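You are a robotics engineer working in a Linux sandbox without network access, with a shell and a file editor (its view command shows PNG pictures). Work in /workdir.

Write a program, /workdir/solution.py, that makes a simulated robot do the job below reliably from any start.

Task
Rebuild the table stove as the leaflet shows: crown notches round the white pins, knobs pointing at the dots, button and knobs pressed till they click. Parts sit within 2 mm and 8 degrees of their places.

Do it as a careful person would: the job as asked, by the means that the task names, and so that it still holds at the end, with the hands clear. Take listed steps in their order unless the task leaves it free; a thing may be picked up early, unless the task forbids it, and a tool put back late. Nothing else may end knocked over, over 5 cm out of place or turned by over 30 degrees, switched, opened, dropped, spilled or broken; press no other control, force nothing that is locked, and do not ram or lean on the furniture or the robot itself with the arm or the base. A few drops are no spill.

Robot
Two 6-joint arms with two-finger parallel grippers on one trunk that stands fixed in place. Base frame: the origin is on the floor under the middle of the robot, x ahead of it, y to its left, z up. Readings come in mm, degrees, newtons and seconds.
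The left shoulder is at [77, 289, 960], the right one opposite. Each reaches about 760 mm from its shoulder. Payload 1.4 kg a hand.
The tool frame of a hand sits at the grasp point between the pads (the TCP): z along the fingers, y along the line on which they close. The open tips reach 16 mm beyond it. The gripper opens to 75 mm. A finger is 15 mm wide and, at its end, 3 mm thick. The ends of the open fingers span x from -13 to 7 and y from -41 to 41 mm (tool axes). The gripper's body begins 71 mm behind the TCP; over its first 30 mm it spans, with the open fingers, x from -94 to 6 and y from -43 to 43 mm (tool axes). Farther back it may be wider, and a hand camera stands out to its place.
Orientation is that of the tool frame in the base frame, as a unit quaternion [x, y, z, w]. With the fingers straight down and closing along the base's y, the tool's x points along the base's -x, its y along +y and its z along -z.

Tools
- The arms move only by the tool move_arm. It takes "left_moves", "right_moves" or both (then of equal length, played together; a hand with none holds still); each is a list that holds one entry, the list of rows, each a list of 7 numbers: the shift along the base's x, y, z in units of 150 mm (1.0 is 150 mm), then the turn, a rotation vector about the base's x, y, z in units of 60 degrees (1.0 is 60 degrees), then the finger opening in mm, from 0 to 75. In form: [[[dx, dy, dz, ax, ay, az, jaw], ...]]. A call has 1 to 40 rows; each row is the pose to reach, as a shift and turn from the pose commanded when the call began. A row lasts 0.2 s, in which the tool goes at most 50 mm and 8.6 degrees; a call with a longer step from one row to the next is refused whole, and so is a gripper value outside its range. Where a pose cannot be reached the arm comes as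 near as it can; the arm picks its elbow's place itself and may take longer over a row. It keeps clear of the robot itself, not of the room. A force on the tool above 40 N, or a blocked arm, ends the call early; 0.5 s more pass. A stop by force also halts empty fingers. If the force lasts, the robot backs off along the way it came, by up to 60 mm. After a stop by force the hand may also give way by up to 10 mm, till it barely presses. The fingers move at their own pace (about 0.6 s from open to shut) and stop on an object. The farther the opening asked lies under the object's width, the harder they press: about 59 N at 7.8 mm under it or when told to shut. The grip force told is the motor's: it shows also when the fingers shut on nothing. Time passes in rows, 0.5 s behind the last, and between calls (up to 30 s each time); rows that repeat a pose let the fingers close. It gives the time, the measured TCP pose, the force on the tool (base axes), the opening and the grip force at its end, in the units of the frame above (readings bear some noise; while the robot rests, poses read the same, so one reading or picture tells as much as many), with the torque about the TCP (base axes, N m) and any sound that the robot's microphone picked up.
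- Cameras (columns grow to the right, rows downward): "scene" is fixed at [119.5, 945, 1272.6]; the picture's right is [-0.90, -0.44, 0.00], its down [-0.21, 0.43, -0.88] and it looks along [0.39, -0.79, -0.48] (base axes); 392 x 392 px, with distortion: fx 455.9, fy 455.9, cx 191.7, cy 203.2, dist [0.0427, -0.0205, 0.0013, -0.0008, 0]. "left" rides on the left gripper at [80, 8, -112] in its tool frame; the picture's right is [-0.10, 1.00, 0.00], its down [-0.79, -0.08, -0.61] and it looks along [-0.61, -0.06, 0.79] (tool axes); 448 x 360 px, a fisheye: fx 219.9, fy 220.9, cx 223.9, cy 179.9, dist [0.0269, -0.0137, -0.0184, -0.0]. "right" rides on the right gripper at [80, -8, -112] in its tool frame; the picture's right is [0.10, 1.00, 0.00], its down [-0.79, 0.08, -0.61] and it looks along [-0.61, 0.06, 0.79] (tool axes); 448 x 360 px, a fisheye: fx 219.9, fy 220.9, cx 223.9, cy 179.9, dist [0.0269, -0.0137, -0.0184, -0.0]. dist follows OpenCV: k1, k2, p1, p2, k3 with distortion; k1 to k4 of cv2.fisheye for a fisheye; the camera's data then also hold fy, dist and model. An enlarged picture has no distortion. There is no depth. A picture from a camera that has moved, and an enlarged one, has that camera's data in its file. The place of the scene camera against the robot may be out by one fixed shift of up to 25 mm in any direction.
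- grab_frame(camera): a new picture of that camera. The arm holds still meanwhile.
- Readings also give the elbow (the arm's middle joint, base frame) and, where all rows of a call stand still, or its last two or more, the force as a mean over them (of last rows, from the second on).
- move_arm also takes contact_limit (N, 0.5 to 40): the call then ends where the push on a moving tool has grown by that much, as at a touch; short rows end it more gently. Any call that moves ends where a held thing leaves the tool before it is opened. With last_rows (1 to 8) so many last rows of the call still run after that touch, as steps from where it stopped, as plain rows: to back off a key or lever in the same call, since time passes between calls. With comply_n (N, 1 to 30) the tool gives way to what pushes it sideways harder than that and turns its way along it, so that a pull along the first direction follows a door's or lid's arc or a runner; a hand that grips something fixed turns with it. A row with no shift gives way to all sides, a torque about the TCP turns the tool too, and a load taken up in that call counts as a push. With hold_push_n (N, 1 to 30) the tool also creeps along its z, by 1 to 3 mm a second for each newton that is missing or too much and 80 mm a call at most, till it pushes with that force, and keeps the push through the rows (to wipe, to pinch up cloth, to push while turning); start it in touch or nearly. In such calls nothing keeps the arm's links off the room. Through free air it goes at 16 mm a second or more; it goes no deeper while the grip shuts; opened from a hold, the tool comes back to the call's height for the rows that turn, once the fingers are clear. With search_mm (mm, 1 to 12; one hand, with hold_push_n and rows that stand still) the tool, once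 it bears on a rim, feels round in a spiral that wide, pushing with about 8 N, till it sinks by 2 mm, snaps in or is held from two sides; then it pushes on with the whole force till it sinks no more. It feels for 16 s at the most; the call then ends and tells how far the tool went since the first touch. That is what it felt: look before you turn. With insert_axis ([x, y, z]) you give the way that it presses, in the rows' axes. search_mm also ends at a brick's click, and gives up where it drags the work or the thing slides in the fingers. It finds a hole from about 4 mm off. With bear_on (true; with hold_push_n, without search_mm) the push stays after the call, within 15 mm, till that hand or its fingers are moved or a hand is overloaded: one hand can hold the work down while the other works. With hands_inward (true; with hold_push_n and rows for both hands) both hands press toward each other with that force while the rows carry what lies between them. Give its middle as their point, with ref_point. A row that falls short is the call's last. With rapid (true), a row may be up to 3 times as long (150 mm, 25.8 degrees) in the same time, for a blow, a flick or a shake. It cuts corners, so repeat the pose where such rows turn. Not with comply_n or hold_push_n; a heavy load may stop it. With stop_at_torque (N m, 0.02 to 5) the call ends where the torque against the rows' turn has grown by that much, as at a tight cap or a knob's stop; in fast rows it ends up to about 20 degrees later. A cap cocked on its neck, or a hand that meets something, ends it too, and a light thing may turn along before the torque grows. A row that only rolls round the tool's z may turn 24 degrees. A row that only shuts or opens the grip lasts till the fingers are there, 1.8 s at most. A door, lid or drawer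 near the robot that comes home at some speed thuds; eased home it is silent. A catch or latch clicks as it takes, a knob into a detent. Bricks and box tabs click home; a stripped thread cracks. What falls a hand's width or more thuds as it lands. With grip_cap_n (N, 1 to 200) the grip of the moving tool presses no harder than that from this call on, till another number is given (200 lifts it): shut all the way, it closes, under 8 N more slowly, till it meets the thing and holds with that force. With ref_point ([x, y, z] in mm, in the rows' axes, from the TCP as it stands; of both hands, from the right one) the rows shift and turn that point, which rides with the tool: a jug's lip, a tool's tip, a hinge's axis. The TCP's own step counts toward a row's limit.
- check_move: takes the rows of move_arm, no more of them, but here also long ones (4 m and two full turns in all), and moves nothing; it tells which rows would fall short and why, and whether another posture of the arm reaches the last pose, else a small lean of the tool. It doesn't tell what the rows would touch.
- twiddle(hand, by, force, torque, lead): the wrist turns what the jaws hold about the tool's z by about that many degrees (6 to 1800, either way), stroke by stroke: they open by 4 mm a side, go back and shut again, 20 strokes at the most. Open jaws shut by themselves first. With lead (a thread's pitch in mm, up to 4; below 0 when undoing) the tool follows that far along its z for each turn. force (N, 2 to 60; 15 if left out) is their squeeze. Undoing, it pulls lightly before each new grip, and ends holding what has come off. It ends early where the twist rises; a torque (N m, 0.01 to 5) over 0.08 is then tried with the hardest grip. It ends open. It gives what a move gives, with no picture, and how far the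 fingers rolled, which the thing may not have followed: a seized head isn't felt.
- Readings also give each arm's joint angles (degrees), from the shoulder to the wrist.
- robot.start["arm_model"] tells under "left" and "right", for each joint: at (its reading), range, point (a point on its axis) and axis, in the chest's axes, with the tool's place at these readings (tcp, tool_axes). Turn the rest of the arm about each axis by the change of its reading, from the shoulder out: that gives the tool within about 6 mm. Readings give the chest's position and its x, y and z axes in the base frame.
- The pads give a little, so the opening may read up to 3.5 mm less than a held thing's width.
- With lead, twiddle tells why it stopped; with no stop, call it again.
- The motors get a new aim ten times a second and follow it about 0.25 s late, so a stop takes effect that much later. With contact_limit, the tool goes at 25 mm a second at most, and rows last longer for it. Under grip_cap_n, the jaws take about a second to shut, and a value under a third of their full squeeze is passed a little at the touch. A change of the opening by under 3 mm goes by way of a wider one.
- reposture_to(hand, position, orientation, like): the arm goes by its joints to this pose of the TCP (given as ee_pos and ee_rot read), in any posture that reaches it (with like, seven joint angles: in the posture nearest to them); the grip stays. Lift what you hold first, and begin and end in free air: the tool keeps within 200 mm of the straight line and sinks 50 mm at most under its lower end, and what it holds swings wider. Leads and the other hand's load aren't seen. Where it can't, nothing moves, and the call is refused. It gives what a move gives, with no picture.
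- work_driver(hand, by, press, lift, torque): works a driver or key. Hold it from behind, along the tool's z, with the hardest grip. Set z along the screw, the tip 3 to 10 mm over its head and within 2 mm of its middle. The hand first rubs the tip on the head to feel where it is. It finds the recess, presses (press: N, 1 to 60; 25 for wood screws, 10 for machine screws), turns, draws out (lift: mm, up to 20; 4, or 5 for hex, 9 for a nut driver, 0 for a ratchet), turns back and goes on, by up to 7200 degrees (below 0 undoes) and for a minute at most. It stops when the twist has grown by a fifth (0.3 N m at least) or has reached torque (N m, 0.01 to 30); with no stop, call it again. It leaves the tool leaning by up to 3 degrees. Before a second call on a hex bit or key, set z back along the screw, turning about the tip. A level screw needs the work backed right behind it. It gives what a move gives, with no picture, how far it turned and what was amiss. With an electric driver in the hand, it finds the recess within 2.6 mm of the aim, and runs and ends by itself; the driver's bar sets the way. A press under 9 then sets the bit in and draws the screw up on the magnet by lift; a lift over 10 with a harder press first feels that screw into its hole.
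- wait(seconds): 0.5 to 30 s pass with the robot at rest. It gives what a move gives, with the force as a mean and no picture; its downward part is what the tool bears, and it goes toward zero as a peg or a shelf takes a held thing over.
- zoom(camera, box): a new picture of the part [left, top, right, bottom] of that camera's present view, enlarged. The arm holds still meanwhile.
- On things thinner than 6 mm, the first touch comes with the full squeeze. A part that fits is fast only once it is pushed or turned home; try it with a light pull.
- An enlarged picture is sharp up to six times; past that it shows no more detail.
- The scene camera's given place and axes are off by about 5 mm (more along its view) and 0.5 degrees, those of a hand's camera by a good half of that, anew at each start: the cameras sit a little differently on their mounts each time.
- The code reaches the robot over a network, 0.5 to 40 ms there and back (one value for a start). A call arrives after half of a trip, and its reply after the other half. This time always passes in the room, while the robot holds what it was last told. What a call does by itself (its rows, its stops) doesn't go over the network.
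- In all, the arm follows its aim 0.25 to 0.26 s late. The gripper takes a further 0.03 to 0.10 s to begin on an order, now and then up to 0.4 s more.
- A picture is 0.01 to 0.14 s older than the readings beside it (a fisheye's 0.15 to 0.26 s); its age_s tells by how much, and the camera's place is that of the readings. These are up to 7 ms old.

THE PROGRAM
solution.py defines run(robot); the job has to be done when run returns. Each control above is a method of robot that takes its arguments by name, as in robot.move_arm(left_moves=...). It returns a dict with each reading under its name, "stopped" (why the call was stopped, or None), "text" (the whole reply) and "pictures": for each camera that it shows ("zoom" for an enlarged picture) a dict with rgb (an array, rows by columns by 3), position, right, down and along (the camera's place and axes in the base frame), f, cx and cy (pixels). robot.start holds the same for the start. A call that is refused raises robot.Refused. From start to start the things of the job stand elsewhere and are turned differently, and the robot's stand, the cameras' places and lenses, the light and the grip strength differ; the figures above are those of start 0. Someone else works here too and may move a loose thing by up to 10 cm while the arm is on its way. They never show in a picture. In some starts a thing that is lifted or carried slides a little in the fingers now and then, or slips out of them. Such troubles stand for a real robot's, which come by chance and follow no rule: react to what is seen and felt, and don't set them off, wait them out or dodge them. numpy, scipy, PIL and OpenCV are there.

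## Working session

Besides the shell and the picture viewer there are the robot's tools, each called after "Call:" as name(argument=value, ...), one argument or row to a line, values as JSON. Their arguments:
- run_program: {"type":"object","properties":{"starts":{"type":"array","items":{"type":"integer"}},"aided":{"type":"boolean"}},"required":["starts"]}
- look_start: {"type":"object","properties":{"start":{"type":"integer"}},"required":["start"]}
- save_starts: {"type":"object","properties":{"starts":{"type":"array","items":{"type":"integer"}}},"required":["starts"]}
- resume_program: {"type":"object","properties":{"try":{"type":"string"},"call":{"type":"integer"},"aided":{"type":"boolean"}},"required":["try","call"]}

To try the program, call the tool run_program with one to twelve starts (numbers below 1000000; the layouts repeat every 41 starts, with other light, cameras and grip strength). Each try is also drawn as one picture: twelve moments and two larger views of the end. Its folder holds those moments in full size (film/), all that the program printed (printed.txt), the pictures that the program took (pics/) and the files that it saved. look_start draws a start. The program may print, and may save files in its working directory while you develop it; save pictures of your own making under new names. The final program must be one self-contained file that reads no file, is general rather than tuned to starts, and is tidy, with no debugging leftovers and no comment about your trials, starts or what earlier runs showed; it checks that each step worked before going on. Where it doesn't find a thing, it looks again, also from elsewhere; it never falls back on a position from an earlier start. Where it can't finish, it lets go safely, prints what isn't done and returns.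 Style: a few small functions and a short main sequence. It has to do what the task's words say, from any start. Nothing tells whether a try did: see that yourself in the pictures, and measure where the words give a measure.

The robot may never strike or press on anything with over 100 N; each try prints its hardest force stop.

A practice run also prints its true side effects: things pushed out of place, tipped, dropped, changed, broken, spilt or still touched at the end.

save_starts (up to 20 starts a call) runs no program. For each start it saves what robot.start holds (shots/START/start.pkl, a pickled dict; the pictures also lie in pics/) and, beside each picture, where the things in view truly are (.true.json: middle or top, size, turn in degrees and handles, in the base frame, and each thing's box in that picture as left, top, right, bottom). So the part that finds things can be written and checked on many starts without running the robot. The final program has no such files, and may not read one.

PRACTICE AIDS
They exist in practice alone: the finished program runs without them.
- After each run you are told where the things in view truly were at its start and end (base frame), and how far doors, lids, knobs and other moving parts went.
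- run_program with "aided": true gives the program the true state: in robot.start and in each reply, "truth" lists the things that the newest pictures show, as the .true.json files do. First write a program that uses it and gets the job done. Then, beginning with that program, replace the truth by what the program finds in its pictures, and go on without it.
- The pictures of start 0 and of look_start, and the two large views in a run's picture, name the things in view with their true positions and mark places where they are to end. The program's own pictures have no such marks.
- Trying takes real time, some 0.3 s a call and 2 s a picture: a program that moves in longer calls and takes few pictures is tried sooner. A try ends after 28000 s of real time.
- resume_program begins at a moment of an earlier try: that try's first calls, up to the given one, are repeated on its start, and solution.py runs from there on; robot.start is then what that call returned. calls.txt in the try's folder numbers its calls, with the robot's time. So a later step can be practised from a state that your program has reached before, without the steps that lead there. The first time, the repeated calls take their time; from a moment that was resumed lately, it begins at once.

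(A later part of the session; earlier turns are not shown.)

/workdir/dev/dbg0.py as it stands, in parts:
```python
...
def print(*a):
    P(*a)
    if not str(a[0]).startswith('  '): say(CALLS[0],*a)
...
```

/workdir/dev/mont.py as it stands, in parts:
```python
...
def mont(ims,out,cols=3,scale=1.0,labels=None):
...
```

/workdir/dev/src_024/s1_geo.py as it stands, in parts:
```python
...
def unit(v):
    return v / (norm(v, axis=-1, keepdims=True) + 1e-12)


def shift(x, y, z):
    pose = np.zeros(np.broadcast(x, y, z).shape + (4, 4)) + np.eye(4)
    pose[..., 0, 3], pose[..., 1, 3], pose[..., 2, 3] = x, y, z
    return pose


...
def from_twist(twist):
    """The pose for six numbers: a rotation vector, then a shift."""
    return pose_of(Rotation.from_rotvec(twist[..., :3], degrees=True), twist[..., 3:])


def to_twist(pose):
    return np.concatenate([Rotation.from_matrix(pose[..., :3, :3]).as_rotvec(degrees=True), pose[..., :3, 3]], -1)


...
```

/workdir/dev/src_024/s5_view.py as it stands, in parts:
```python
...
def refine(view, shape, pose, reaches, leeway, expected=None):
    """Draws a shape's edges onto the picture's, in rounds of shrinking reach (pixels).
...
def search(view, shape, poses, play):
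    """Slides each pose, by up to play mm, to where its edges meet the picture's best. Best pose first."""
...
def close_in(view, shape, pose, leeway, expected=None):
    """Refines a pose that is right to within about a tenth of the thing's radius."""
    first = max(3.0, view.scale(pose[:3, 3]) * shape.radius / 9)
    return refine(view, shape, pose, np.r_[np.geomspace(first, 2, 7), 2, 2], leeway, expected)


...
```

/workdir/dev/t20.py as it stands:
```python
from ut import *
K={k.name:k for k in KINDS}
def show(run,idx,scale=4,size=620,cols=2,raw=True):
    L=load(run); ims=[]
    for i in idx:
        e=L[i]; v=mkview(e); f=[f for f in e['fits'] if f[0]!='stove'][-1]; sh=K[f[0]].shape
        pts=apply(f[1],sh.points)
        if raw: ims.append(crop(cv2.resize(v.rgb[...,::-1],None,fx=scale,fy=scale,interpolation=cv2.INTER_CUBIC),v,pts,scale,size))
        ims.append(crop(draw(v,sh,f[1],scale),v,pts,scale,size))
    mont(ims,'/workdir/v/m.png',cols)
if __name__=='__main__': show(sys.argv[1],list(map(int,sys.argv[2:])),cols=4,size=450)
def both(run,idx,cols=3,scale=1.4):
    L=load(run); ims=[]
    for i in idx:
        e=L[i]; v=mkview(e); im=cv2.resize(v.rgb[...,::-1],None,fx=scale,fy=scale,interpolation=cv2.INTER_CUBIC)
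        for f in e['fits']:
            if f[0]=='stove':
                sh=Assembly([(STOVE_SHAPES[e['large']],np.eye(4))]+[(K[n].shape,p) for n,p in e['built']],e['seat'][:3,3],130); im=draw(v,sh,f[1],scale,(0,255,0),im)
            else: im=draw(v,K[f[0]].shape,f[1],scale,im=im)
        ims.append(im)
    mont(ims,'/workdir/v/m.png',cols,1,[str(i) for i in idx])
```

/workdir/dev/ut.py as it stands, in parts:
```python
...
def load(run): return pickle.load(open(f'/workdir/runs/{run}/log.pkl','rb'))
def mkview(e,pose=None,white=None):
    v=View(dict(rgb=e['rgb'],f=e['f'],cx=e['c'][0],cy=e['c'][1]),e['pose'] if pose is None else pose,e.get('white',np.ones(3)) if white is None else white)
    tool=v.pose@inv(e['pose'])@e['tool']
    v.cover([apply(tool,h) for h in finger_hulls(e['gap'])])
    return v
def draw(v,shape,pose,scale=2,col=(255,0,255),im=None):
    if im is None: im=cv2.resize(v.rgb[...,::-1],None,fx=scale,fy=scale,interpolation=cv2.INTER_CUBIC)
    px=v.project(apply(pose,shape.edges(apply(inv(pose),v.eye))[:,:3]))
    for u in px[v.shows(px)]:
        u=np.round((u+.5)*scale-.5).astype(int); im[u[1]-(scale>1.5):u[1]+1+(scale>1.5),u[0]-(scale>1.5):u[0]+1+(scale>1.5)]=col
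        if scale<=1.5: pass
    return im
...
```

```bash
cd /workdir; ls runs/024_start15; sed -n '372,376p;391,395p' runs/024_start15/calls.txt | cut -c1-250; awk '$1>=570' runs/024_start15/all.txt | grep -v "stove 0\.\|  move" | cut -c1-170 | head -70
```

```text
all.txt
calls.txt
film
film.png
log.pkl
moves.pkl
pics
printed.txt
solution.py
372 669.2 s move_arm
373 670.1 s move_arm
374 672.5 s move_arm
375 673.6 s move_arm
376 675.1 s move_arm
391 700.3 s move_arm
392 701.2 s move_arm
393 703.6 s move_arm
394 708.0 s move_arm
395 708.0 s zoom
 578  959   gap 0.2 off [ 0.  -0.4  0.1  1.6 -0.3  0.3]
 580  961 Trying again: the part slipped out of the fingers
 582  965 v182 [470. 479. 748.] nothing
 588  974 scan 3 views ['pan support']
 590  978 v187 [410. 448. 748.] pan support 0.64 [407. 449. 749.] tilt 1
 590  978 LEG seat pan support left cost 2.8 tilt 0 off 60 [407. 449. 749.] -> [390. 230. 802.]
 592  983   v190 measure_loose 0.58 [ 0.2  0.2  0.1 -1.6  1.8 -1. ]
 601  999   gap 5.3 off [-0.1 -0.4 -0.1  0.3  0.1  0.8]
 603 1002   v191 measure_held 0.31 [ 1.5 -2.5  0.3  2.5  2.7 -4.6]
 603 1002   v191 measure_held 0.19 [ 1.3  0.5 -0.2 -0.   0.1  0. ]
 608 1008   v193 measure_held 0.20 [ 1.4  1.9  2.1  1.7 13.5  5.2]
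 608 1008   v193 measure_held 0.12 [ 1.6  0.6  0.7 11.1 -2.4 -3.8]
 611 1015   v194 measure_held 0.54 [ 0.7 -9.9  1.5  6.3  3.  13.6]
 617 1025 Trying again: the pan support can't be made out in the fingers
 619 1027 v195 [404. 448. 748.] pan support 0.69 [408. 451. 748.] tilt 1
 619 1027 LEG seat pan support left cost 3.0 tilt 25 off 60 [408. 451. 748.] -> [390. 230. 802.]
 621 1033   v198 measure_loose 0.64 [ 0.1  0.2  0.1 -0.7  1.3  0.3]
 631 1050   gap 5.1 off [-0.1 -0.1 -0.1  0.6 -0.3  0.5]
 634 1060   v199 measure_held 0.63 [ 7.8 -6.9 -0.3  4.2  6.3 -9.2]
 639 1066   v201 measure_held 0.57 [ 0.5 -0.5 -0.1  0.4  0.5 -0.9]
 644 1071   v203 measure_held 0.56 [ 1.2 -1.2 -0.   1.   1.  -1.9]
 669 1103   insert True calls 21 [-1.  -0.2  1.1] F [-5.8 -5.1  9.5]
 670 1104   press True calls 1 [-0.9 -0.2  1.5] F [-4.3 -4.2  5. ]
 673 1108   v205 misplacement 0.50 [-0.4 -0.1 -0.2 -3.4  2.5  0.1]
 674 1108   seated? pan support [0.29 0.03 0.76 0.93 0.59]
 674 1108 LEG seat pan support left cost 1.6 tilt 5 off 60 [378. 254. 801.] -> [375.  55. 802.]
 676 1113   v208 measure_loose 0.52 [ 0.1  0.   0.4  5.4 11.2 -0.3]
 676 1113 LEG seat pan support left cost 0.9 tilt 5 off 60 [383. 265. 801.] -> [375.  55. 802.]
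 678 1116   v210 measure_loose 0.53 [-0.   0.  -0.  -0.  -0.3 -0.2]
 686 1130   gap 5.5 off [-0.1 -0.  -0.1  0.2  0.3  1.4]
 690 1136   v211 measure_held 0.54 [14.7 -5.2  4.   4.2 18.  -6.7]
 695 1144   v212 measure_held 0.18 [ -0.3   2.9  -6.3 -11.4  -0.4  -2.7]
 695 1144   v212 measure_held 0.18 [-0.3  1.2  3.1  9.8 -8.8 -4.2]
 701 1156 Trying again: the hand didn't get there with the pan support
 704 1160 v213 [383. 265. 802.] pan support 0.63 [385. 264. 802.] tilt 0
 704 1160 LEG seat pan support left cost 1.3 tilt 5 off 60 [385. 264. 802.] -> [375.  55. 802.]
 706 1166   v215 measure_loose 0.54 [ 0.1  0.1  0.2 -0.4  0.4 -0.2]
 714 1180   gap 0.2 off [ 0.2 -0.1 -0.2  0.1 -0.7  0.2]
 716 1182 Trying again: the part slipped out of the fingers
 718 1185 v216 [385. 264. 802.] pan support 0.60 [385. 267. 802.] tilt 0
 718 1185 LEG seat pan support left cost 1.8 tilt 5 off 60 [385. 267. 802.] -> [375.  55. 802.]
 721 1192   v218 measure_loose 0.59 [-0.1  0.1  0.4  1.1  0.5 -0.1]
 730 1208   gap 5.0 off [ 0.   0.   0.2 -0.6 -0.1  0.2]
 733 1215   v219 measure_held 0.33 [-1.2 -0.2  3.7 18.3 -3.3 -9. ]
 733 1215   v219 measure_held 0.53 [-3.3  6.5  4.   0.5  0.2 -0.9]
 738 1222   v221 measure_held 0.45 [ 3.6 -4.  -0.8  8.4 -2.9 -3.7]
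 738 1222   v221 measure_held 0.45 [ 0.9 -0.8 -0.2 -0.1 -0.1  0.2]
 743 1228   v223 measure_held 0.45 [ 2.2 -3.6  0.1  4.6  1.1 -4.4]
 743 1228   v223 measure_held 0.43 [-1.2 -2.1  0.7 -0.2  0.  -0.2]
 748 1234   v225 measure_held 0.42 [ 2.6 -2.5  1.   4.3  0.8 -3.8]
 748 1234   v225 measure_held 0.43 [ 0.2 -0.1 -0.1 -0.  -0.   0. ]
 753 1240   v227 measure_held 0.44 [ 2.7 -3.6  2.2  4.3  1.1 -3.8]
 753 1240   v227 measure_held 0.48 [-0.6 -0.   2.9 -0.1 -0.  -0.3]
 754 1244   insert True calls 1 [-1.5  0.6 -0.6] F [ 0.   0.6 -0.2]
 755 1245   press True calls 1 [-1.1  0.7 -0.3] F [-1.1  2.2 -1.5]
 758 1249   v228 misplacement 0.51 [-0.1  3.7  0.2 -5.8 -1.1  3.8]
 759 1249   seated? pan support [0.25 1.52 1.71 0.19 0.58]
 761 1252 Trying again: the pan support doesn't sit right
 763 1254 v230 [371.  65. 802.] pan support 0.64 [376.  68. 803.] tilt 0
 763 1254 LEG seat pan support left cost 0.8 tilt 10 off 60 [376.  68. 803.] -> [375.  55. 802.]
 766 1264   v232 measure_loose 0.53 [-0.3  0.3  0.1 -0.3 -1.1 -0.4]
 776 1281   gap 5.3 off [-0.3 -0.2 -0.2  0.7 -1.9  0.3]
 779 1288   v233 measure_held 0.55 [-1.7 -0.  -0.3 -0.8 -0.7 -1.2]
 784 1299   v235 measure_held 0.42 [-13.1   8.1   0.   -8.8 -13.6 -11.8]
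 784 1299   v235 measure_held 0.59 [ 7.1 -8.4 -0.2  0.6  0.1 14.2]
 790 1310 Trying again: the stove is not where it stood
 794 1316 v237 [376.  66. 802.] pan support 0.64 [376.  66. 802.] tilt 0
 794 1316 LEG seat pan support right cost 1.0 tilt 10 off 60 [376.  66. 802.] -> [372.  63. 802.]
 797 1325   v239 measure_loose 0.56 [ 0.3  0.1  0.4 -1.9  0.6 -3.3]
 805 1340   gap 0.0 off [ 0.   0.  -0.  -0.4  0.2 -0.2]
```

```bash
cd /workdir; cat > solution.py <<'E'
def run(robot):
    r=robot.move_arm(left_moves=[[[0,0,0,0,0,0,0]]*3],right_moves=[[[0,0,0,0,0,0,0]]*3])
    r=robot.wait(seconds=1)
    print(r['left_finger_force'],r['right_finger_force'],r['left_finger_gap'],r['right_finger_gap'])
E
awk '$1>=425 && $1<=680' runs/024_start13/all.txt | cut -c1-170 | head -90
```

```text
 427  745   move r {} [18.51  3.2 ] z 849.2 F [-0.1 -0.2  6.6] 
 432  751   move r {} [18.03  3.56] z 849.0 F [-0.7  0.   5.8] 
 437  758   move r {} [17.41  3.29] z 849.0 F [-2.9 -1.6  5.6] 
 442  764   move r {} [12.33  2.58] z 844.3 F [1.9 2.2 4. ] 
 447  771   move r {} [15.38  2.64] z 848.2 F [ 0.8 -0.6  4.5] 
 452  777   move r {} [14.    2.27] z 848.7 F [-0.4  0.3  5.2] 
 457  784   move r {} [12.82  1.76] z 847.8 F [-2.4 -1.6  5. ] 
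 462  790   move r {} [14.98  2.82] z 848.2 F [-0.1 -0.7  6.5] 
 472  803   move r {} [12.93  2.3 ] z 848.0 F [-2.8 -1.1  4.9] 
 476  808   move r {} [12.94  2.36] z 848.2 F [-1.7 -0.6  5.2] 
 477  809   insert False calls 71 [0.  1.5 9. ] F [ 1.  -0.4 -0.2]
 479  810   v102 measure_held 0.47 [ 1.1 -0.1 -0.   0.6 -1.1 -0.3]
 479  810   v102 measure_held 0.35 [ 0.6 -0.8 -0.  -0.6  0.4  0.2]
 482  817   v103 measure_held 0.52 [-1.6 -0.4 -0.   0.5 -8.8 -1.3]
 488  826 Trying again: the small cap doesn't go in
 490  831 v104 [ 443. -266.  740.] small cap 0.69 [ 444. -266.  737.] tilt 2
 490  831 LEG stop small cap right cost 8.9 tilt 5 off 0 [ 444. -266.  737.] -> [380.   0. 740.]
 492  838   v106 measure_loose 0.67 [ 0.9  0.1 -0.  -0.1  1.3  2.1]
 497  844   v107 measure_loose 0.69 [ 0.5  0.1 -0.   0.3 -1.5 -0.1]
 505  855   gap 40.5 off [ 0.   0.5  0.  -2.5 -0.2 -0.4]
 507  858   v108 measure_held 0.88 [ 2.   0.6  0.   0.3  1.1 -1.5]
 513  868 LEG seat small cap left cost 5.7 tilt 35 off 0 [379.  -1. 740.] -> [577.  77. 831.]
 517  879   v110 measure_loose 0.83 [ 0.1  0.2 -0.   3.2 -4.2  2. ]
 520  883   v111 measure_loose 0.80 [-0.1 -0.3  0.   0.5  0.2 -0.1]
 524  889   gap 40.5 off [ 0.   0.2 -0.2 -0.2  0.8  0. ]
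 526  893   v112 measure_held 0.71 [ 0.3 -0.6 -0.  -2.4  0.3  0.9]
 527  893   v113 stove 0.64 [-0.2 -0.1 -0.1 -0.6 -1.4  0.1]
 531  898   v114 measure_held 0.76 [ 0.1 -0.1  0.   0.1  0.  -0. ]
 532  898   v115 stove 0.75 [-0.2  0.1 -0.2 -1.6 -2.  -0.4]
 535  901   move l {} [12.08  2.9 ] z 858.9 F [-1.6 -0.3  2.4] 
 536  903   move l {} [21.44  3.84] z 856.0 F [-2.5  3.5 19.1] 
 538  906   move l {} [12.61  2.83] z 858.3 F [-0.7  1.1  6.9] 
 539  907   move l {} [13.29  2.89] z 858.0 F [-0.3  1.   8.3] 
 540  908   move l {} [13.98  2.95] z 857.5 F [-2.9  2.   8.7] 
 541  910   move l {} [26.05  5.07] z 855.2 F [-3.3  1.6 18.4] 
 542  911   move l {} [14.64  3.84] z 858.8 F [ 2.4 -0.2  3.5] 
 543  912   move l {} [17.    3.93] z 858.5 F [0.2 0.5 3.3] 
 544  913   move l {} [18.82  4.38] z 858.1 F [1.7 0.1 6.4] 
 545  914   move l {} [20.33  5.14] z 858.2 F [ 1.8 -0.4  6.7] 
 546  917   move l {} [28.06  5.37] z 854.9 F [-3.4  1.7 18.3] 
 550  921   move l {} [13.14  2.68] z 857.5 F [-2.   0.1 10.1] 
 551  923   move l {} [25.09  4.38] z 855.1 F [-4.1  1.2 20.4] 
 553  925   move l {} [12.97  3.14] z 858.2 F [ 1.2 -0.2  6.9] 
 554  926   move l {} [14.72  3.74] z 858.0 F [1.1 1.  7.4] 
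 555  928   move l {} [16.48  3.94] z 857.8 F [-1.2  0.   7.5] 
 556  930   move l {} [25.41  4.66] z 855.3 F [-4.3  3.2 20. ] 
 559  933   move l {} [12.26  2.78] z 858.1 F [0.6 0.8 9. ] 
 560  934   move l {} [13.53  2.61] z 857.7 F [-4.2  0.9  8.4] 
 561  936   move l {} [25.78  4.52] z 855.0 F [-4.4  1.8 18.2] 
 562  937   move l {} [14.66  3.85] z 859.1 F [ 3.9 -1.6  3.3] 
 563  938   move l {} [16.78  4.34] z 858.5 F [ 1.9 -1.1  5.5] 
 564  939   move l {} [18.54  4.69] z 858.2 F [1.9 0.1 6.2] 
 565  941   move l {} [19.99  4.96] z 857.7 F [0.  0.6 6.7] 
 566  943   move l {} [27.55  5.77] z 854.8 F [-3.8  1.5 19.9] 
 567  944   move l {} [13.36  3.29] z 858.7 F [0.5 0.5 2.3] 
 568  945   move l {} [15.12  3.57] z 858.6 F [-1.3  0.   3.6] 
 569  946   move l {} [16.83  3.92] z 858.1 F [ 1.  -1.5  7.2] 
 570  947   move l {} [18.34  4.1 ] z 857.7 F [-0.7 -0.7  8.1] 
 571  949   move l {} [26.48  5.23] z 855.0 F [-3.3  1.4 19.7] 
 573  952   move l {} [13.28  3.21] z 858.3 F [ 1.  -1.6  7. ] 
 574  953   move l {} [15.32  3.41] z 857.8 F [-2.3  0.2  5.6] 
 575  954   move l {} [17.    3.99] z 857.6 F [ 0.6 -1.5  7.8] 
 576  956   move l {} [26.54  5.34] z 855.4 F [-3.9  0.5 16.9] 
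 578  958   move l {} [15.62  3.69] z 858.4 F [-0.4  0.   3.1] 
 579  960   move l {} [19.06  4.62] z 858.4 F [ 2.9 -1.4  6.8] 
 580  961   move l {} [21.09  4.97] z 858.1 F [-1.1 -0.8  5.1] 
 581  963   move l {} [28.81  6.07] z 855.2 F [-3.4  2.  18.5] 
 583  965   move l {} [15.08  3.39] z 858.4 F [-0.3  0.5  4.1] 
 584  966   move l {} [18.45  4.34] z 858.2 F [ 3.6 -1.2  5.7] 
 585  968   move l {} [20.69  5.13] z 858.0 F [ 1.6 -0.1  7.8] 
 586  970   move l {} [28.8   5.92] z 855.3 F [-3.3  1.  17.1] 
 588  972   move l {} [13.28  3.37] z 858.6 F [ 0.6 -0.2  4.6] 
 589  973   move l {} [15.53  3.9 ] z 858.1 F [-0.3  0.4  5. ] 
 590  974   move l {} [17.74  4.28] z 857.9 F [0.6 0.7 8.4] 
 591  976   move l {} [27.32  5.57] z 855.1 F [-3.2  2.3 18.6] 
 592  977   move l {} [12.34  3.11] z 858.5 F [ 0.2 -0.3  4.2] 
 593  978   move l {} [14.7   3.74] z 858.2 F [ 1.4 -0.8  6.8] 
 594  980   move l {} [17.05  4.23] z 858.2 F [ 2.2 -1.4  7. ] 
 595  981   move l {} [19.15  4.52] z 857.9 F [-1.   1.2  7.4] 
 596  983   move l {} [27.44  5.41] z 855.2 F [-4.2  1.9 16.8] 
 600  987   move l {} [13.52  2.85] z 857.6 F [-1.3  0.2  9.2] 
 601  989   move l {} [23.91  5.16] z 852.0 F [-1.  -0.3 11.9] 
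 606  996   insert True calls 71 [ 5.3 -1.7  0.3] F [-2.   0.4  1.7]
 607  997   press True calls 1 [ 5.1 -1.3  0.7] F [-2.5  1.  -1. ]
 610 1000   v116 misplacement 0.88 [-0.3  0.2  0.   0.5 -0.1 -0.9]
 611 1000   v117 stove 0.85 [-0.1 -0.   0.1  0.7  0.5  0.6]
 611 1000   seated? small cap [0.04 0.   1.1  1.07 0.34]
 613 1003 Trying again: the small cap doesn't sit right
 615 1006 v118 [581.  74. 802.] small cap 0.87 [580.  72. 830.] tilt 0
 615 1006 LEG seat small cap left cost 9.8 tilt 35 off 0 [580.  72. 830.] -> [577.  77. 831.]
```

Call:
run_program(
  starts=[15,13,23,30,9,0],
  aided=true,
)

```text
start 15: the program ran to its end; ended at 3 s after 2 calls; force stops 0; side effects: none; picture: runs/025_start15/film.png
truly, at the start (base frame, mm): table stove middle [353.0, 128.0, 784.0], turned -91.0 degrees; large burner crown middle [400.0, -127.0, 761.0], turned -163.0 degrees; large flame ring middle [517.0, -215.0, 751.0], turned 51.0 degrees; large stove cap middle [184.0, -112.0, 746.0], turned -173.0 degrees; stove pan support middle [477.0, 475.0, 775.0], turned 162.0 degrees; small burner crown middle [432.0, -407.0, 753.0], turned -141.0 degrees; small flame ring middle [212.0, -254.0, 752.0], turned -154.0 degrees; small stove cap middle [245.0, -315.0, 747.0], turned 104.0 degrees; stove pan support middle [289.0, 520.0, 771.0], turned 17.0 degrees; stove knob middle [274.0, -103.0, 758.0], turned 23.0 degrees; stove knob middle [318.0, -226.0, 758.0], turned -55.0 degrees; spark button middle [314.0, -340.0, 748.0], turned 151.0 degrees; burner board middle [360.0, -195.0, 747.0], turned -90.0 degrees; stove leaflet middle [655.0, 83.0, 873.0], turned -93.0 degrees
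truly, at the end (base frame, mm): table stove middle [353.0, 128.0, 784.0], turned -91.0 degrees; large burner crown middle [400.0, -127.0, 761.0], turned -163.0 degrees; large flame ring middle [517.0, -215.0, 751.0], turned 51.0 degrees; large stove cap middle [184.0, -112.0, 746.0], turned -173.0 degrees; stove pan support middle [477.0, 475.0, 775.0], turned 162.0 degrees; small burner crown middle [432.0, -407.0, 753.0], turned -141.0 degrees; small flame ring middle [212.0, -254.0, 752.0], turned -154.0 degrees; small stove cap middle [245.0, -315.0, 747.0], turned 104.0 degrees; stove pan support middle [289.0, 520.0, 771.0], turned 17.0 degrees; stove knob middle [274.0, -103.0, 758.0], turned 23.0 degrees; stove knob middle [318.0, -226.0, 758.0], turned -55.0 degrees; spark button middle [314.0, -340.0, 748.0], turned 151.0 degrees; burner board middle [360.0, -195.0, 747.0], turned -90.0 degrees; stove leaflet middle [655.0, 83.0, 873.0], turned -93.0 degrees
42.9 39.2 0.0 0.0

start 13: the program ran to its end; ended at 3 s after 2 calls; force stops 0; side effects: none; picture: runs/025_start13/film.png
truly, at the start (base frame, mm): table stove middle [557.0, 165.0, 784.0], turned -90.0 degrees; large burner crown middle [588.0, -138.0, 761.0], turned 68.0 degrees; large flame ring middle [600.0, -264.0, 751.0], turned 91.0 degrees; large stove cap middle [516.0, -263.0, 751.0], turned -175.0 degrees; stove pan support middle [662.0, 543.0, 771.0], turned -50.0 degrees; small burner crown middle [720.0, -194.0, 753.0], turned -91.0 degrees; small flame ring middle [350.0, 79.0, 745.0], turned -28.0 degrees; small stove cap middle [445.0, -265.0, 750.0], turned -113.0 degrees; stove pan support middle [411.0, 483.0, 775.0], turned 85.0 degrees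; stove knob middle [440.0, -95.0, 758.0], turned 128.0 degrees; stove knob middle [441.0, -154.0, 758.0], turned 107.0 degrees; spark button middle [353.0, -283.0, 748.0], turned 9.0 degrees; burner board middle [510.0, -145.0, 747.0], turned -90.0 degrees
truly, at the end (base frame, mm): table stove middle [557.0, 165.0, 784.0], turned -90.0 degrees; large burner crown middle [588.0, -138.0, 761.0], turned 68.0 degrees; large flame ring middle [600.0, -264.0, 751.0], turned 91.0 degrees; large stove cap middle [516.0, -263.0, 751.0], turned -175.0 degrees; stove pan support middle [662.0, 543.0, 771.0], turned -50.0 degrees; small burner crown middle [720.0, -194.0, 753.0], turned -91.0 degrees; small flame ring middle [350.0, 79.0, 745.0], turned -28.0 degrees; small stove cap middle [445.0, -265.0, 750.0], turned -113.0 degrees; stove pan support middle [411.0, 483.0, 775.0], turned 85.0 degrees; stove knob middle [440.0, -95.0, 758.0], turned 128.0 degrees; stove knob middle [441.0, -154.0, 758.0], turned 107.0 degrees; spark button middle [353.0, -283.0, 748.0], turned 9.0 degrees; burner board middle [510.0, -145.0, 747.0], turned -90.0 degrees
40.7 37.0 0.1 0.0

start 23: the program ran to its end; ended at 3 s after 2 calls; force stops 0; side effects: none; picture: runs/025_start23/film.png
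truly, at the start (base frame, mm): table stove middle [420.0, 178.0, 784.0], turned 85.0 degrees; large burner crown middle [560.0, -73.0, 761.0], turned 60.0 degrees; large flame ring middle [397.0, -329.0, 745.0], turned -161.0 degrees; large stove cap middle [555.0, -199.0, 754.0], turned -65.0 degrees; stove pan support middle [634.0, 493.0, 771.0], turned 18.0 degrees; small burner crown middle [673.0, -299.0, 753.0], turned -119.0 degrees; small flame ring middle [302.0, -99.0, 750.0], turned -169.0 degrees; small stove cap middle [484.0, -81.0, 757.0], turned -84.0 degrees; stove pan support middle [367.0, 564.0, 771.0], turned 108.0 degrees; stove knob middle [383.0, -103.0, 758.0], turned -176.0 degrees; stove knob middle [331.0, -178.0, 758.0], turned 125.0 degrees; spark button middle [334.0, -245.0, 756.0], turned -134.0 degrees; burner board middle [460.0, -145.0, 747.0], turned -90.0 degrees; support board middle [460.0, 480.0, 744.0], turned -90.0 degrees
truly, at the end (base frame, mm): table stove middle [420.0, 178.0, 784.0], turned 85.0 degrees; large burner crown middle [560.0, -73.0, 761.0], turned 60.0 degrees; large flame ring middle [397.0, -329.0, 745.0], turned -161.0 degrees; large stove cap middle [555.0, -199.0, 754.0], turned -65.0 degrees; stove pan support middle [634.0, 493.0, 771.0], turned 18.0 degrees; small burner crown middle [673.0, -299.0, 753.0], turned -119.0 degrees; small flame ring middle [302.0, -99.0, 750.0], turned -169.0 degrees; small stove cap middle [484.0, -81.0, 757.0], turned -84.0 degrees; stove pan support middle [367.0, 564.0, 771.0], turned 108.0 degrees; stove knob middle [383.0, -103.0, 758.0], turned -176.0 degrees; stove knob middle [331.0, -178.0, 758.0], turned 125.0 degrees; spark button middle [334.0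, -245.0, 756.0], turned -134.0 degrees; burner board middle [460.0, -145.0, 747.0], turned -90.0 degrees; support board middle [460.0, 480.0, 744.0], turned -90.0 degrees
41.9 37.2 0.0 0.0

start 30: the program ran to its end; ended at 3 s after 2 calls; force stops 0; side effects: none; picture: runs/025_start30/film.png
truly, at the start (base frame, mm): table stove middle [509.0, 237.0, 784.0], turned 86.0 degrees; large burner crown middle [541.0, -25.0, 761.0], turned -30.0 degrees; large flame ring middle [552.0, -106.0, 753.0], turned -117.0 degrees; large stove cap middle [354.0, -183.0, 750.0], turned 119.0 degrees; stove pan support middle [658.0, 576.0, 771.0], turned 169.0 degrees; small burner crown middle [562.0, -183.0, 761.0], turned -53.0 degrees; small flame ring middle [326.0, -69.0, 745.0], turned -18.0 degrees; small stove cap middle [708.0, -80.0, 746.0], turned -132.0 degrees; stove pan support middle [470.0, 618.0, 771.0], turned 9.0 degrees; stove knob middle [464.0, 12.0, 758.0], turned -132.0 degrees; stove knob middle [462.0, -107.0, 758.0], turned -26.0 degrees; spark button middle [465.0, -164.0, 756.0], turned 173.0 degrees; burner board middle [510.0, -95.0, 747.0], turned -90.0 degrees; support board middle [496.0, 545.0, 744.0], turned -87.0 degrees
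truly, at the end (base frame, mm): table stove middle [509.0, 237.0, 784.0], turned 86.0 degrees; large burner crown middle [541.0, -25.0, 761.0], turned -30.0 degrees; large flame ring middle [552.0, -106.0, 753.0], turned -117.0 degrees; large stove cap middle [354.0, -183.0, 750.0], turned 119.0 degrees; stove pan support middle [658.0, 576.0, 771.0], turned 169.0 degrees; small burner crown middle [562.0, -183.0, 761.0], turned -53.0 degrees; small flame ring middle [326.0, -69.0, 745.0], turned -18.0 degrees; small stove cap middle [708.0, -80.0, 746.0], turned -132.0 degrees; stove pan support middle [470.0, 618.0, 771.0], turned 9.0 degrees; stove knob middle [464.0, 12.0, 758.0], turned -132.0 degrees; stove knob middle [462.0, -107.0, 758.0], turned -26.0 degrees; spark button middle [465.0, -164.0, 756.0], turned 173.0 degrees; burner board middle [510.0, -95.0, 747.0], turned -90.0 degrees; support board middle [496.0, 545.0, 744.0], turned -87.0 degrees
41.8 42.6 0.1 0.0

start 9: the program ran to its end; ended at 4 s after 2 calls; force stops 0; side effects: none; picture: runs/025_start9/film.png
truly, at the start (base frame, mm): table stove middle [559.0, 128.0, 784.0], turned -90.0 degrees; large burner crown middle [632.0, -103.0, 761.0], turned 77.0 degrees; large flame ring middle [379.0, -135.0, 753.0], turned 140.0 degrees; large stove cap middle [546.0, -283.0, 754.0], turned 5.0 degrees; stove pan support middle [577.0, 486.0, 771.0], turned 98.0 degrees; small burner crown middle [621.0, -374.0, 753.0], turned 117.0 degrees; small flame ring middle [339.0, -284.0, 745.0], turned 174.0 degrees; small stove cap middle [573.0, -189.0, 754.0], turned -22.0 degrees; stove pan support middle [369.0, 424.0, 775.0], turned 39.0 degrees; stove knob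 middle [449.0, -149.0, 758.0], turned 30.0 degrees; stove knob middle [484.0, -246.0, 758.0], turned 105.0 degrees; spark button middle [412.0, -333.0, 748.0], turned -64.0 degrees; burner board middle [510.0, -195.0, 747.0], turned -90.0 degrees
truly, at the end (base frame, mm): table stove middle [559.0, 128.0, 784.0], turned -90.0 degrees; large burner crown middle [632.0, -103.0, 761.0], turned 77.0 degrees; large flame ring middle [379.0, -135.0, 753.0], turned 140.0 degrees; large stove cap middle [546.0, -283.0, 754.0], turned 5.0 degrees; stove pan support middle [577.0, 486.0, 771.0], turned 98.0 degrees; small burner crown middle [621.0, -374.0, 753.0], turned 117.0 degrees; small flame ring middle [339.0, -284.0, 745.0], turned 174.0 degrees; small stove cap middle [573.0, -189.0, 754.0], turned -22.0 degrees; stove pan support middle [369.0, 424.0, 775.0], turned 39.0 degrees; stove knob middle [449.0, -149.0, 758.0], turned 30.0 degrees; stove knob middle [484.0, -246.0, 758.0], turned 105.0 degrees; spark button middle [412.0, -333.0, 748.0], turned -64.0 degrees; burner board middle [510.0, -195.0, 747.0], turned -90.0 degrees
44.9 42.8 0.1 0.0

start 0: the program ran to its end; ended at 3 s after 2 calls; force stops 0; side effects: none; picture: runs/025_start0/film.png
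truly, at the start (base frame, mm): table stove middle [561.0, 148.0, 784.0], turned -90.0 degrees; large burner crown middle [660.0, -123.0, 761.0], turned 60.0 degrees; large flame ring middle [397.0, -249.0, 750.0], turned -180.0 degrees; large stove cap middle [578.0, -338.0, 746.0], turned 42.0 degrees; stove pan support middle [670.0, 468.0, 771.0], turned -28.0 degrees; small burner crown middle [660.0, -270.0, 761.0], turned -160.0 degrees; small flame ring middle [411.0, -311.0, 750.0], turned -135.0 degrees; small stove cap middle [747.0, -171.0, 746.0], turned 129.0 degrees; stove pan support middle [459.0, 513.0, 771.0], turned 162.0 degrees; stove knob middle [489.0, -94.0, 758.0], turned 75.0 degrees; stove knob middle [375.0, -112.0, 750.0], turned 27.0 degrees; spark button middle [504.0, -220.0, 756.0], turned -169.0 degrees; burner board middle [560.0, -195.0, 747.0], turned -90.0 degrees
truly, at the end (base frame, mm): table stove middle [561.0, 148.0, 784.0], turned -90.0 degrees; large burner crown middle [660.0, -123.0, 761.0], turned 60.0 degrees; large flame ring middle [397.0, -249.0, 750.0], turned -180.0 degrees; large stove cap middle [578.0, -338.0, 746.0], turned 42.0 degrees; stove pan support middle [670.0, 468.0, 771.0], turned -28.0 degrees; small burner crown middle [660.0, -270.0, 761.0], turned -160.0 degrees; small flame ring middle [411.0, -311.0, 750.0], turned -135.0 degrees; small stove cap middle [747.0, -171.0, 746.0], turned 129.0 degrees; stove pan support middle [459.0, 513.0, 771.0], turned 162.0 degrees; stove knob middle [489.0, -94.0, 758.0], turned 75.0 degrees; stove knob middle [375.0, -112.0, 750.0], turned 27.0 degrees; spark button middle [504.0, -220.0, 756.0], turned -169.0 degrees; burner board middle [560.0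, -195.0, 747.0], turned -90.0 degrees
45.4 44.9 0.1 0.1
```

```bash
cd /workdir; awk '$1>=235 && $1<=425' runs/024_start13/all.txt | grep -v "  move r {} " | cut -c1-170 | tail -62;  awk '$1>=613 && $1<=760' runs/024_start13/all.txt | grep -v "  move . {} " | cut -c1-170 | head -24
```

```text
 235  472   v73 stove 0.84 [-0.2 -0.1  0.1 -0.2  0.   0.8]
 239  478   insert True calls 1 [ 1.3  0.4 -1. ] F [0.6 0.5 2.1]
 240  479   press True calls 1 [ 1.6  0.7 -0.4] F [ 0.   0.8 -0.3]
 243  482   v74 misplacement 0.75 [ 0.3 -0.1 -0.  -1.6  0.1 -0.1]
 244  482   v75 stove 0.89 [-0.1 -0.1  0.  -0.1 -0.7  0.7]
 244  482   seated? small flame ring [0.03 0.   0.18 0.18 0.39]
 244  482 LEG stop large flame ring right cost 10.9 tilt 15 off 5 [ 598. -263.  743.] -> [380.  60. 740.]
 247  494   v77 measure_loose 0.82 [ 0.3  0.1 -0.   1.   1.3  0.1]
 250  498   v78 measure_loose 0.80 [ 0.1  0.  -0.   0.4 -2.2  0.4]
 252  500   lower short 2.1 [ 1.3 -0.2] F [-2.4 -1.2  0.2]
 257  508   gap 40.8 off [ 0.1  0.   0.  -0.7 -0.6 -1.4]
 259  512   v79 measure_held 0.86 [-0.2  0.2 -0.  -1.9  2.6  1. ]
 264  521 LEG seat large flame ring left cost 2.7 tilt 20 off 0 [382.  59. 741.] -> [576. 253. 825.]
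 269  535   v81 measure_loose 0.76 [ 0.6  1.2 -0.   1.9 -3.   0.7]
 274  541   v82 measure_loose 0.79 [ 0.   0.3 -0.   0.   0.5  0.6]
 280  550   gap 41.9 off [ 0.  -0.1  0.  -0.3  1.1  0.1]
 282  554   v83 measure_held 0.84 [-0.1 -0.5 -0.  -0.1 -2.1 -0.8]
 283  554   v84 stove 0.85 [ 0.1  0.  -0.1 -0.1  0.9  0.2]
 287  558   v85 measure_held 0.88 [ 0.1 -0.1 -0.  -0.   0.1 -0.2]
 288  558   v86 stove 0.85 [ 0.2 -0.1 -0.  -0.2  1.6  0.8]
 292  564   insert True calls 1 [ 0.8 -0.2  1.3] F [-1.1 -1.1  2.3]
 293  564   press True calls 1 [ 1.2 -0.2  1.9] F [-2.  -0.4  0.2]
 296  567   v87 misplacement 0.71 [ 0.4  0.9  0.  -0.   1.5 -2.1]
 297  567   v88 stove 0.84 [-0.1  0.1 -0.  -0.1  2.3  0.6]
 297  567   seated? large flame ring [0.05 0.   0.23 0.02 0.42]
 297  567 LEG seat small cap right cost 8.6 tilt 50 off 0 [ 443. -263.  742.] -> [577.  77. 831.]
 301  579   v90 measure_loose 0.67 [-1.2 -0.   0.   0.7  0.4 -1.1]
 304  583   v91 measure_loose 0.63 [ 1.9  0.2  0.   0.6  0.2 -0.7]
 310  592   gap 40.5 off [-0.3  0.   0.   0.2  1.   0.3]
 312  598   v92 measure_held 0.45 [-2.7  0.2  0.   0.6  5.9  4.2]
 312  598   v92 measure_held 0.38 [ 0.2 -0.1  0.   0.   0.3  0. ]
 313  598   v93 stove 0.73 [-0.1  0.3  0.1 -1.4  1.5 -1.1]
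 317  604   v94 measure_held 0.42 [ 0.2  0.6  0.  -0.1  2.4  0.4]
 317  604   v94 measure_held 0.35 [-3.6 -8.6  0.   3.  -3.1  0.8]
 318  604   v95 stove 0.74 [-0.2  0.3 -0.1 -0.9  0.9 -0.6]
 390  699   insert False calls 71 [2.5 1.8 9.7] F [ 2.3  0.9 -1. ]
 392  701   v96 measure_held 0.48 [ 0.2 -0.3 -0.   0.1 -0.9 -0.2]
 392  701   v96 measure_held 0.35 [-0.1  0.1 -0.  -0.  -0.1 -0. ]
 393  701   v97 stove 0.73 [-0.1  0.2  0.1 -1.3  1.9  0.2]
 397  706   v98 measure_held 0.45 [ 0.9  0.1 -0.  -0.3  4.9  0.9]
 397  706   v98 measure_held 0.28 [ 3.6  5.6 -0.   3.2  5.   3.8]
 398  706   v99 stove 0.75 [-0.3  0.2  0.1 -1.2  2.3 -0.4]
 402  711   v100 measure_held 0.43 [-0.1  0.2  0.  -0.5  0.   0. ]
 402  711   v100 measure_held 0.31 [ 1.   0.8 -0.  -0.3  2.1  0.5]
 403  711   v101 stove 0.73 [-0.3  0.3 -0.  -0.7  1.2 -0.8]
 613 1003 Trying again: the small cap doesn't sit right
 615 1006 v118 [581.  74. 802.] small cap 0.87 [580.  72. 830.] tilt 0
 615 1006 LEG seat small cap left cost 9.8 tilt 35 off 0 [580.  72. 830.] -> [577.  77. 831.]
 617 1012   v120 measure_loose 0.89 [-0.1  0.1 -0.  -0.3 -0.3 -0.3]
 619 1015   v121 measure_loose 0.74 [-0.1 -0.3  0.   0.1  0.8 -0. ]
 625 1023   lower short -1.5 [-0.1  0.7] F [ 1.8 -1.2  0.8]
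 627 1026   gap 40.5 off [-0.2 -0.3  0.   0.3 -0.7  1.6]
 629 1028   v122 measure_held 0.73 [ 0.3 -0.5  0.  -0.9  2.   1.5]
 630 1028   v123 stove 0.62 [ 0.1 -0.   0.1 -0.3 -1.2  0.1]
 634 1032   v124 measure_held 0.69 [-0.5  0.1 -0.  -0.1 -0.3 -0. ]
 635 1032   v125 stove 0.72 [-0.1 -0.1  0.2  0.4  0.2  0.9]
 639 1038   insert True calls 1 [ 1.4 -0.2 -0.1] F [ 0.5 -0.1  1.6]
 640 1040   press True calls 1 [ 1.3 -0.7  0.3] F [-1.   0.6 -0.7]
 643 1043   v126 misplacement 0.91 [ 0.1  0.1 -0.   1.8 -0.5 -1.1]
 644 1043   v127 stove 0.79 [ 0.  -0.   0.2  0.9  0.3  0.7]
 644 1043   seated? small cap [0.04 0.   0.61 0.6  0.32]
 644 1043 LEG stop large cap right cost 11.1 tilt 25 off 5 [ 514. -261.  743.] -> [380.  60. 740.]
 647 1054   v129 measure_loose 0.93 [-0.8  0.1  0.   0.7  1.  -0.7]
 651 1060   lower short 1.7 [ 1.2 -0. ] F [-0.8 -0.4 -0.5]
 652 1060   v130 measure_loose 0.95 [-0.2 -0.3 -0.   0.3 -1.6  0.9]
 662 1074   gap 50.6 off [ 0.   0.1  0.2  0.4  0.5 -0.2]
 664 1078   v131 measure_held 0.90 [ 0.3  0.1  0.  -3.3  1.4 -0.3]
 669 1086 LEG seat large cap left cost 4.1 tilt 20 off 0 [382.  59. 741.] -> [576. 253. 831.]
 674 1101   v133 measure_loose 0.91 [ 0.5  0.7 -0.   0.4 -3.1  0.5]
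```

```bash
cd /workdir/dev; cat > t50.py <<'E'
from t20 import *
both('024_start13',[91,92,93,94,95,98,101,113,115],3,1.2)
E
python t50.py
```

```text
(no output)
```

View /workdir/v/m.png

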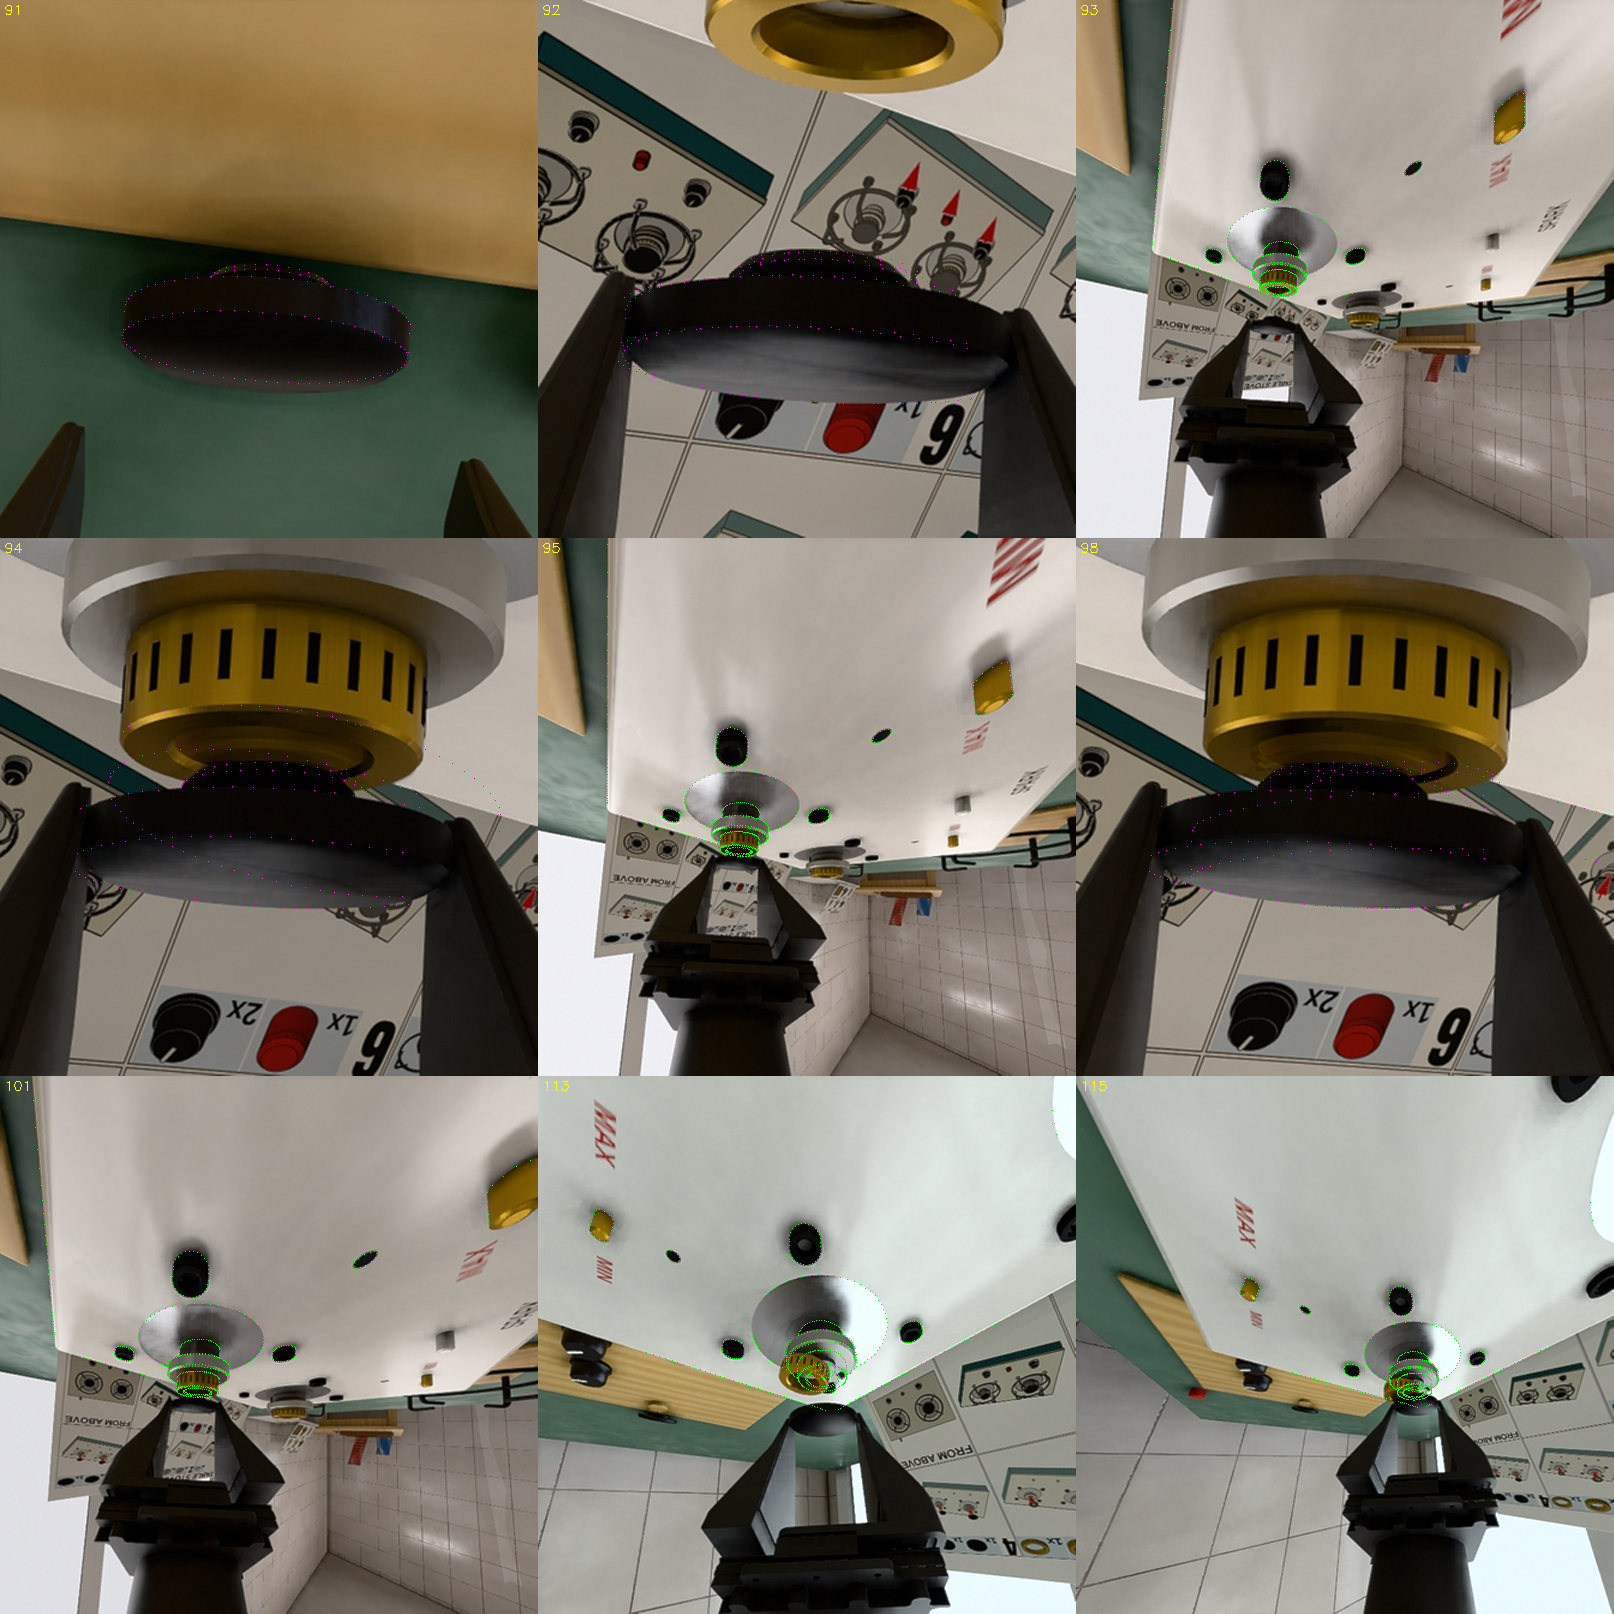

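```bash
cd /workdir/dev; cat > t50.py <<'E'
from t20 import *
L=load('024_start13'); e=L[92]; v=mkview(e); k=K['small cap']
e91=L[91]; M=pickle.load(open('/workdir/runs/024_start13/moves.pkl','rb'))
T=[m for m in M if m['stack'][-1]=='set_jaw' and m['call']<312][-1]['tool']; held=inv(T)@e91['fits'][0][1]; prior=e['tool']@held
ims=[draw(v,k.shape,prior,2)]
for name,f in (('close_in',close_in(v,k.shape,prior,(4,4,.03,3,3,3))),('short',refine(v,k.shape,prior,(6,4,3,2,2,2),(4,4,.03,3,3,3)))):
    print(name,f.score,to_twist(inv(prior)@f.pose),f.count); ims.append(draw(v,k.shape,f.pose,2))
ray=unit(prior[:3,3]-v.eye); best=[]
for d in range(-10,11,2):
    for a in (-8,-4,0,4,8):
        p=shift(*ray*d)@prior@from_twist(np.r_[a*(inv(prior)@e['tool'])[:3,1],0,0,0])
        p=search(v,k.shape,p[None],4)[0]
        f=refine(v,k.shape,p,(6,4,3,2,2,2),(4,4,.03,3,3,3)); best.append((f.score,d,a,f))
best.sort(key=lambda b:-b[0])
for b in best[:5]: print(b[:3],to_twist(inv(prior)@b[3].pose))
ims.append(draw(v,k.shape,best[0][3].pose,2)); m=cv2.resize(v.clear,None,fx=2,fy=2); ims[0][m==0]//=2; ims[0][m==0,0]+=60
mont(ims,'/workdir/v/m.png',2)
E
python t50.py
```

```text
close_in 0.21980379898413327 [-0.8  -2.    0.    0.41 -0.85 -0.35] 106
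short 0.2348769152346341 [-1.28 -1.34  0.    0.68 -2.77 -0.52] 109
(np.float64(0.5224062100288569), 10, -4) [-1.78  0.92 -0.04  1.79 -4.4   1.81]
(np.float64(0.5155099959802357), 8, -4) [-1.75  0.92 -0.04  1.79 -4.41  1.8 ]
(np.float64(0.42395718871654176), -4, -4) [-3.29  0.71 -0.04  1.06  3.58  3.86]
(np.float64(0.41458548490521147), 0, -4) [-3.55  0.51 -0.03  1.64  1.83  3.59]
(np.float64(0.40794784580920473), -2, -4) [-3.54  0.57 -0.03  1.6   1.98  3.62]
```

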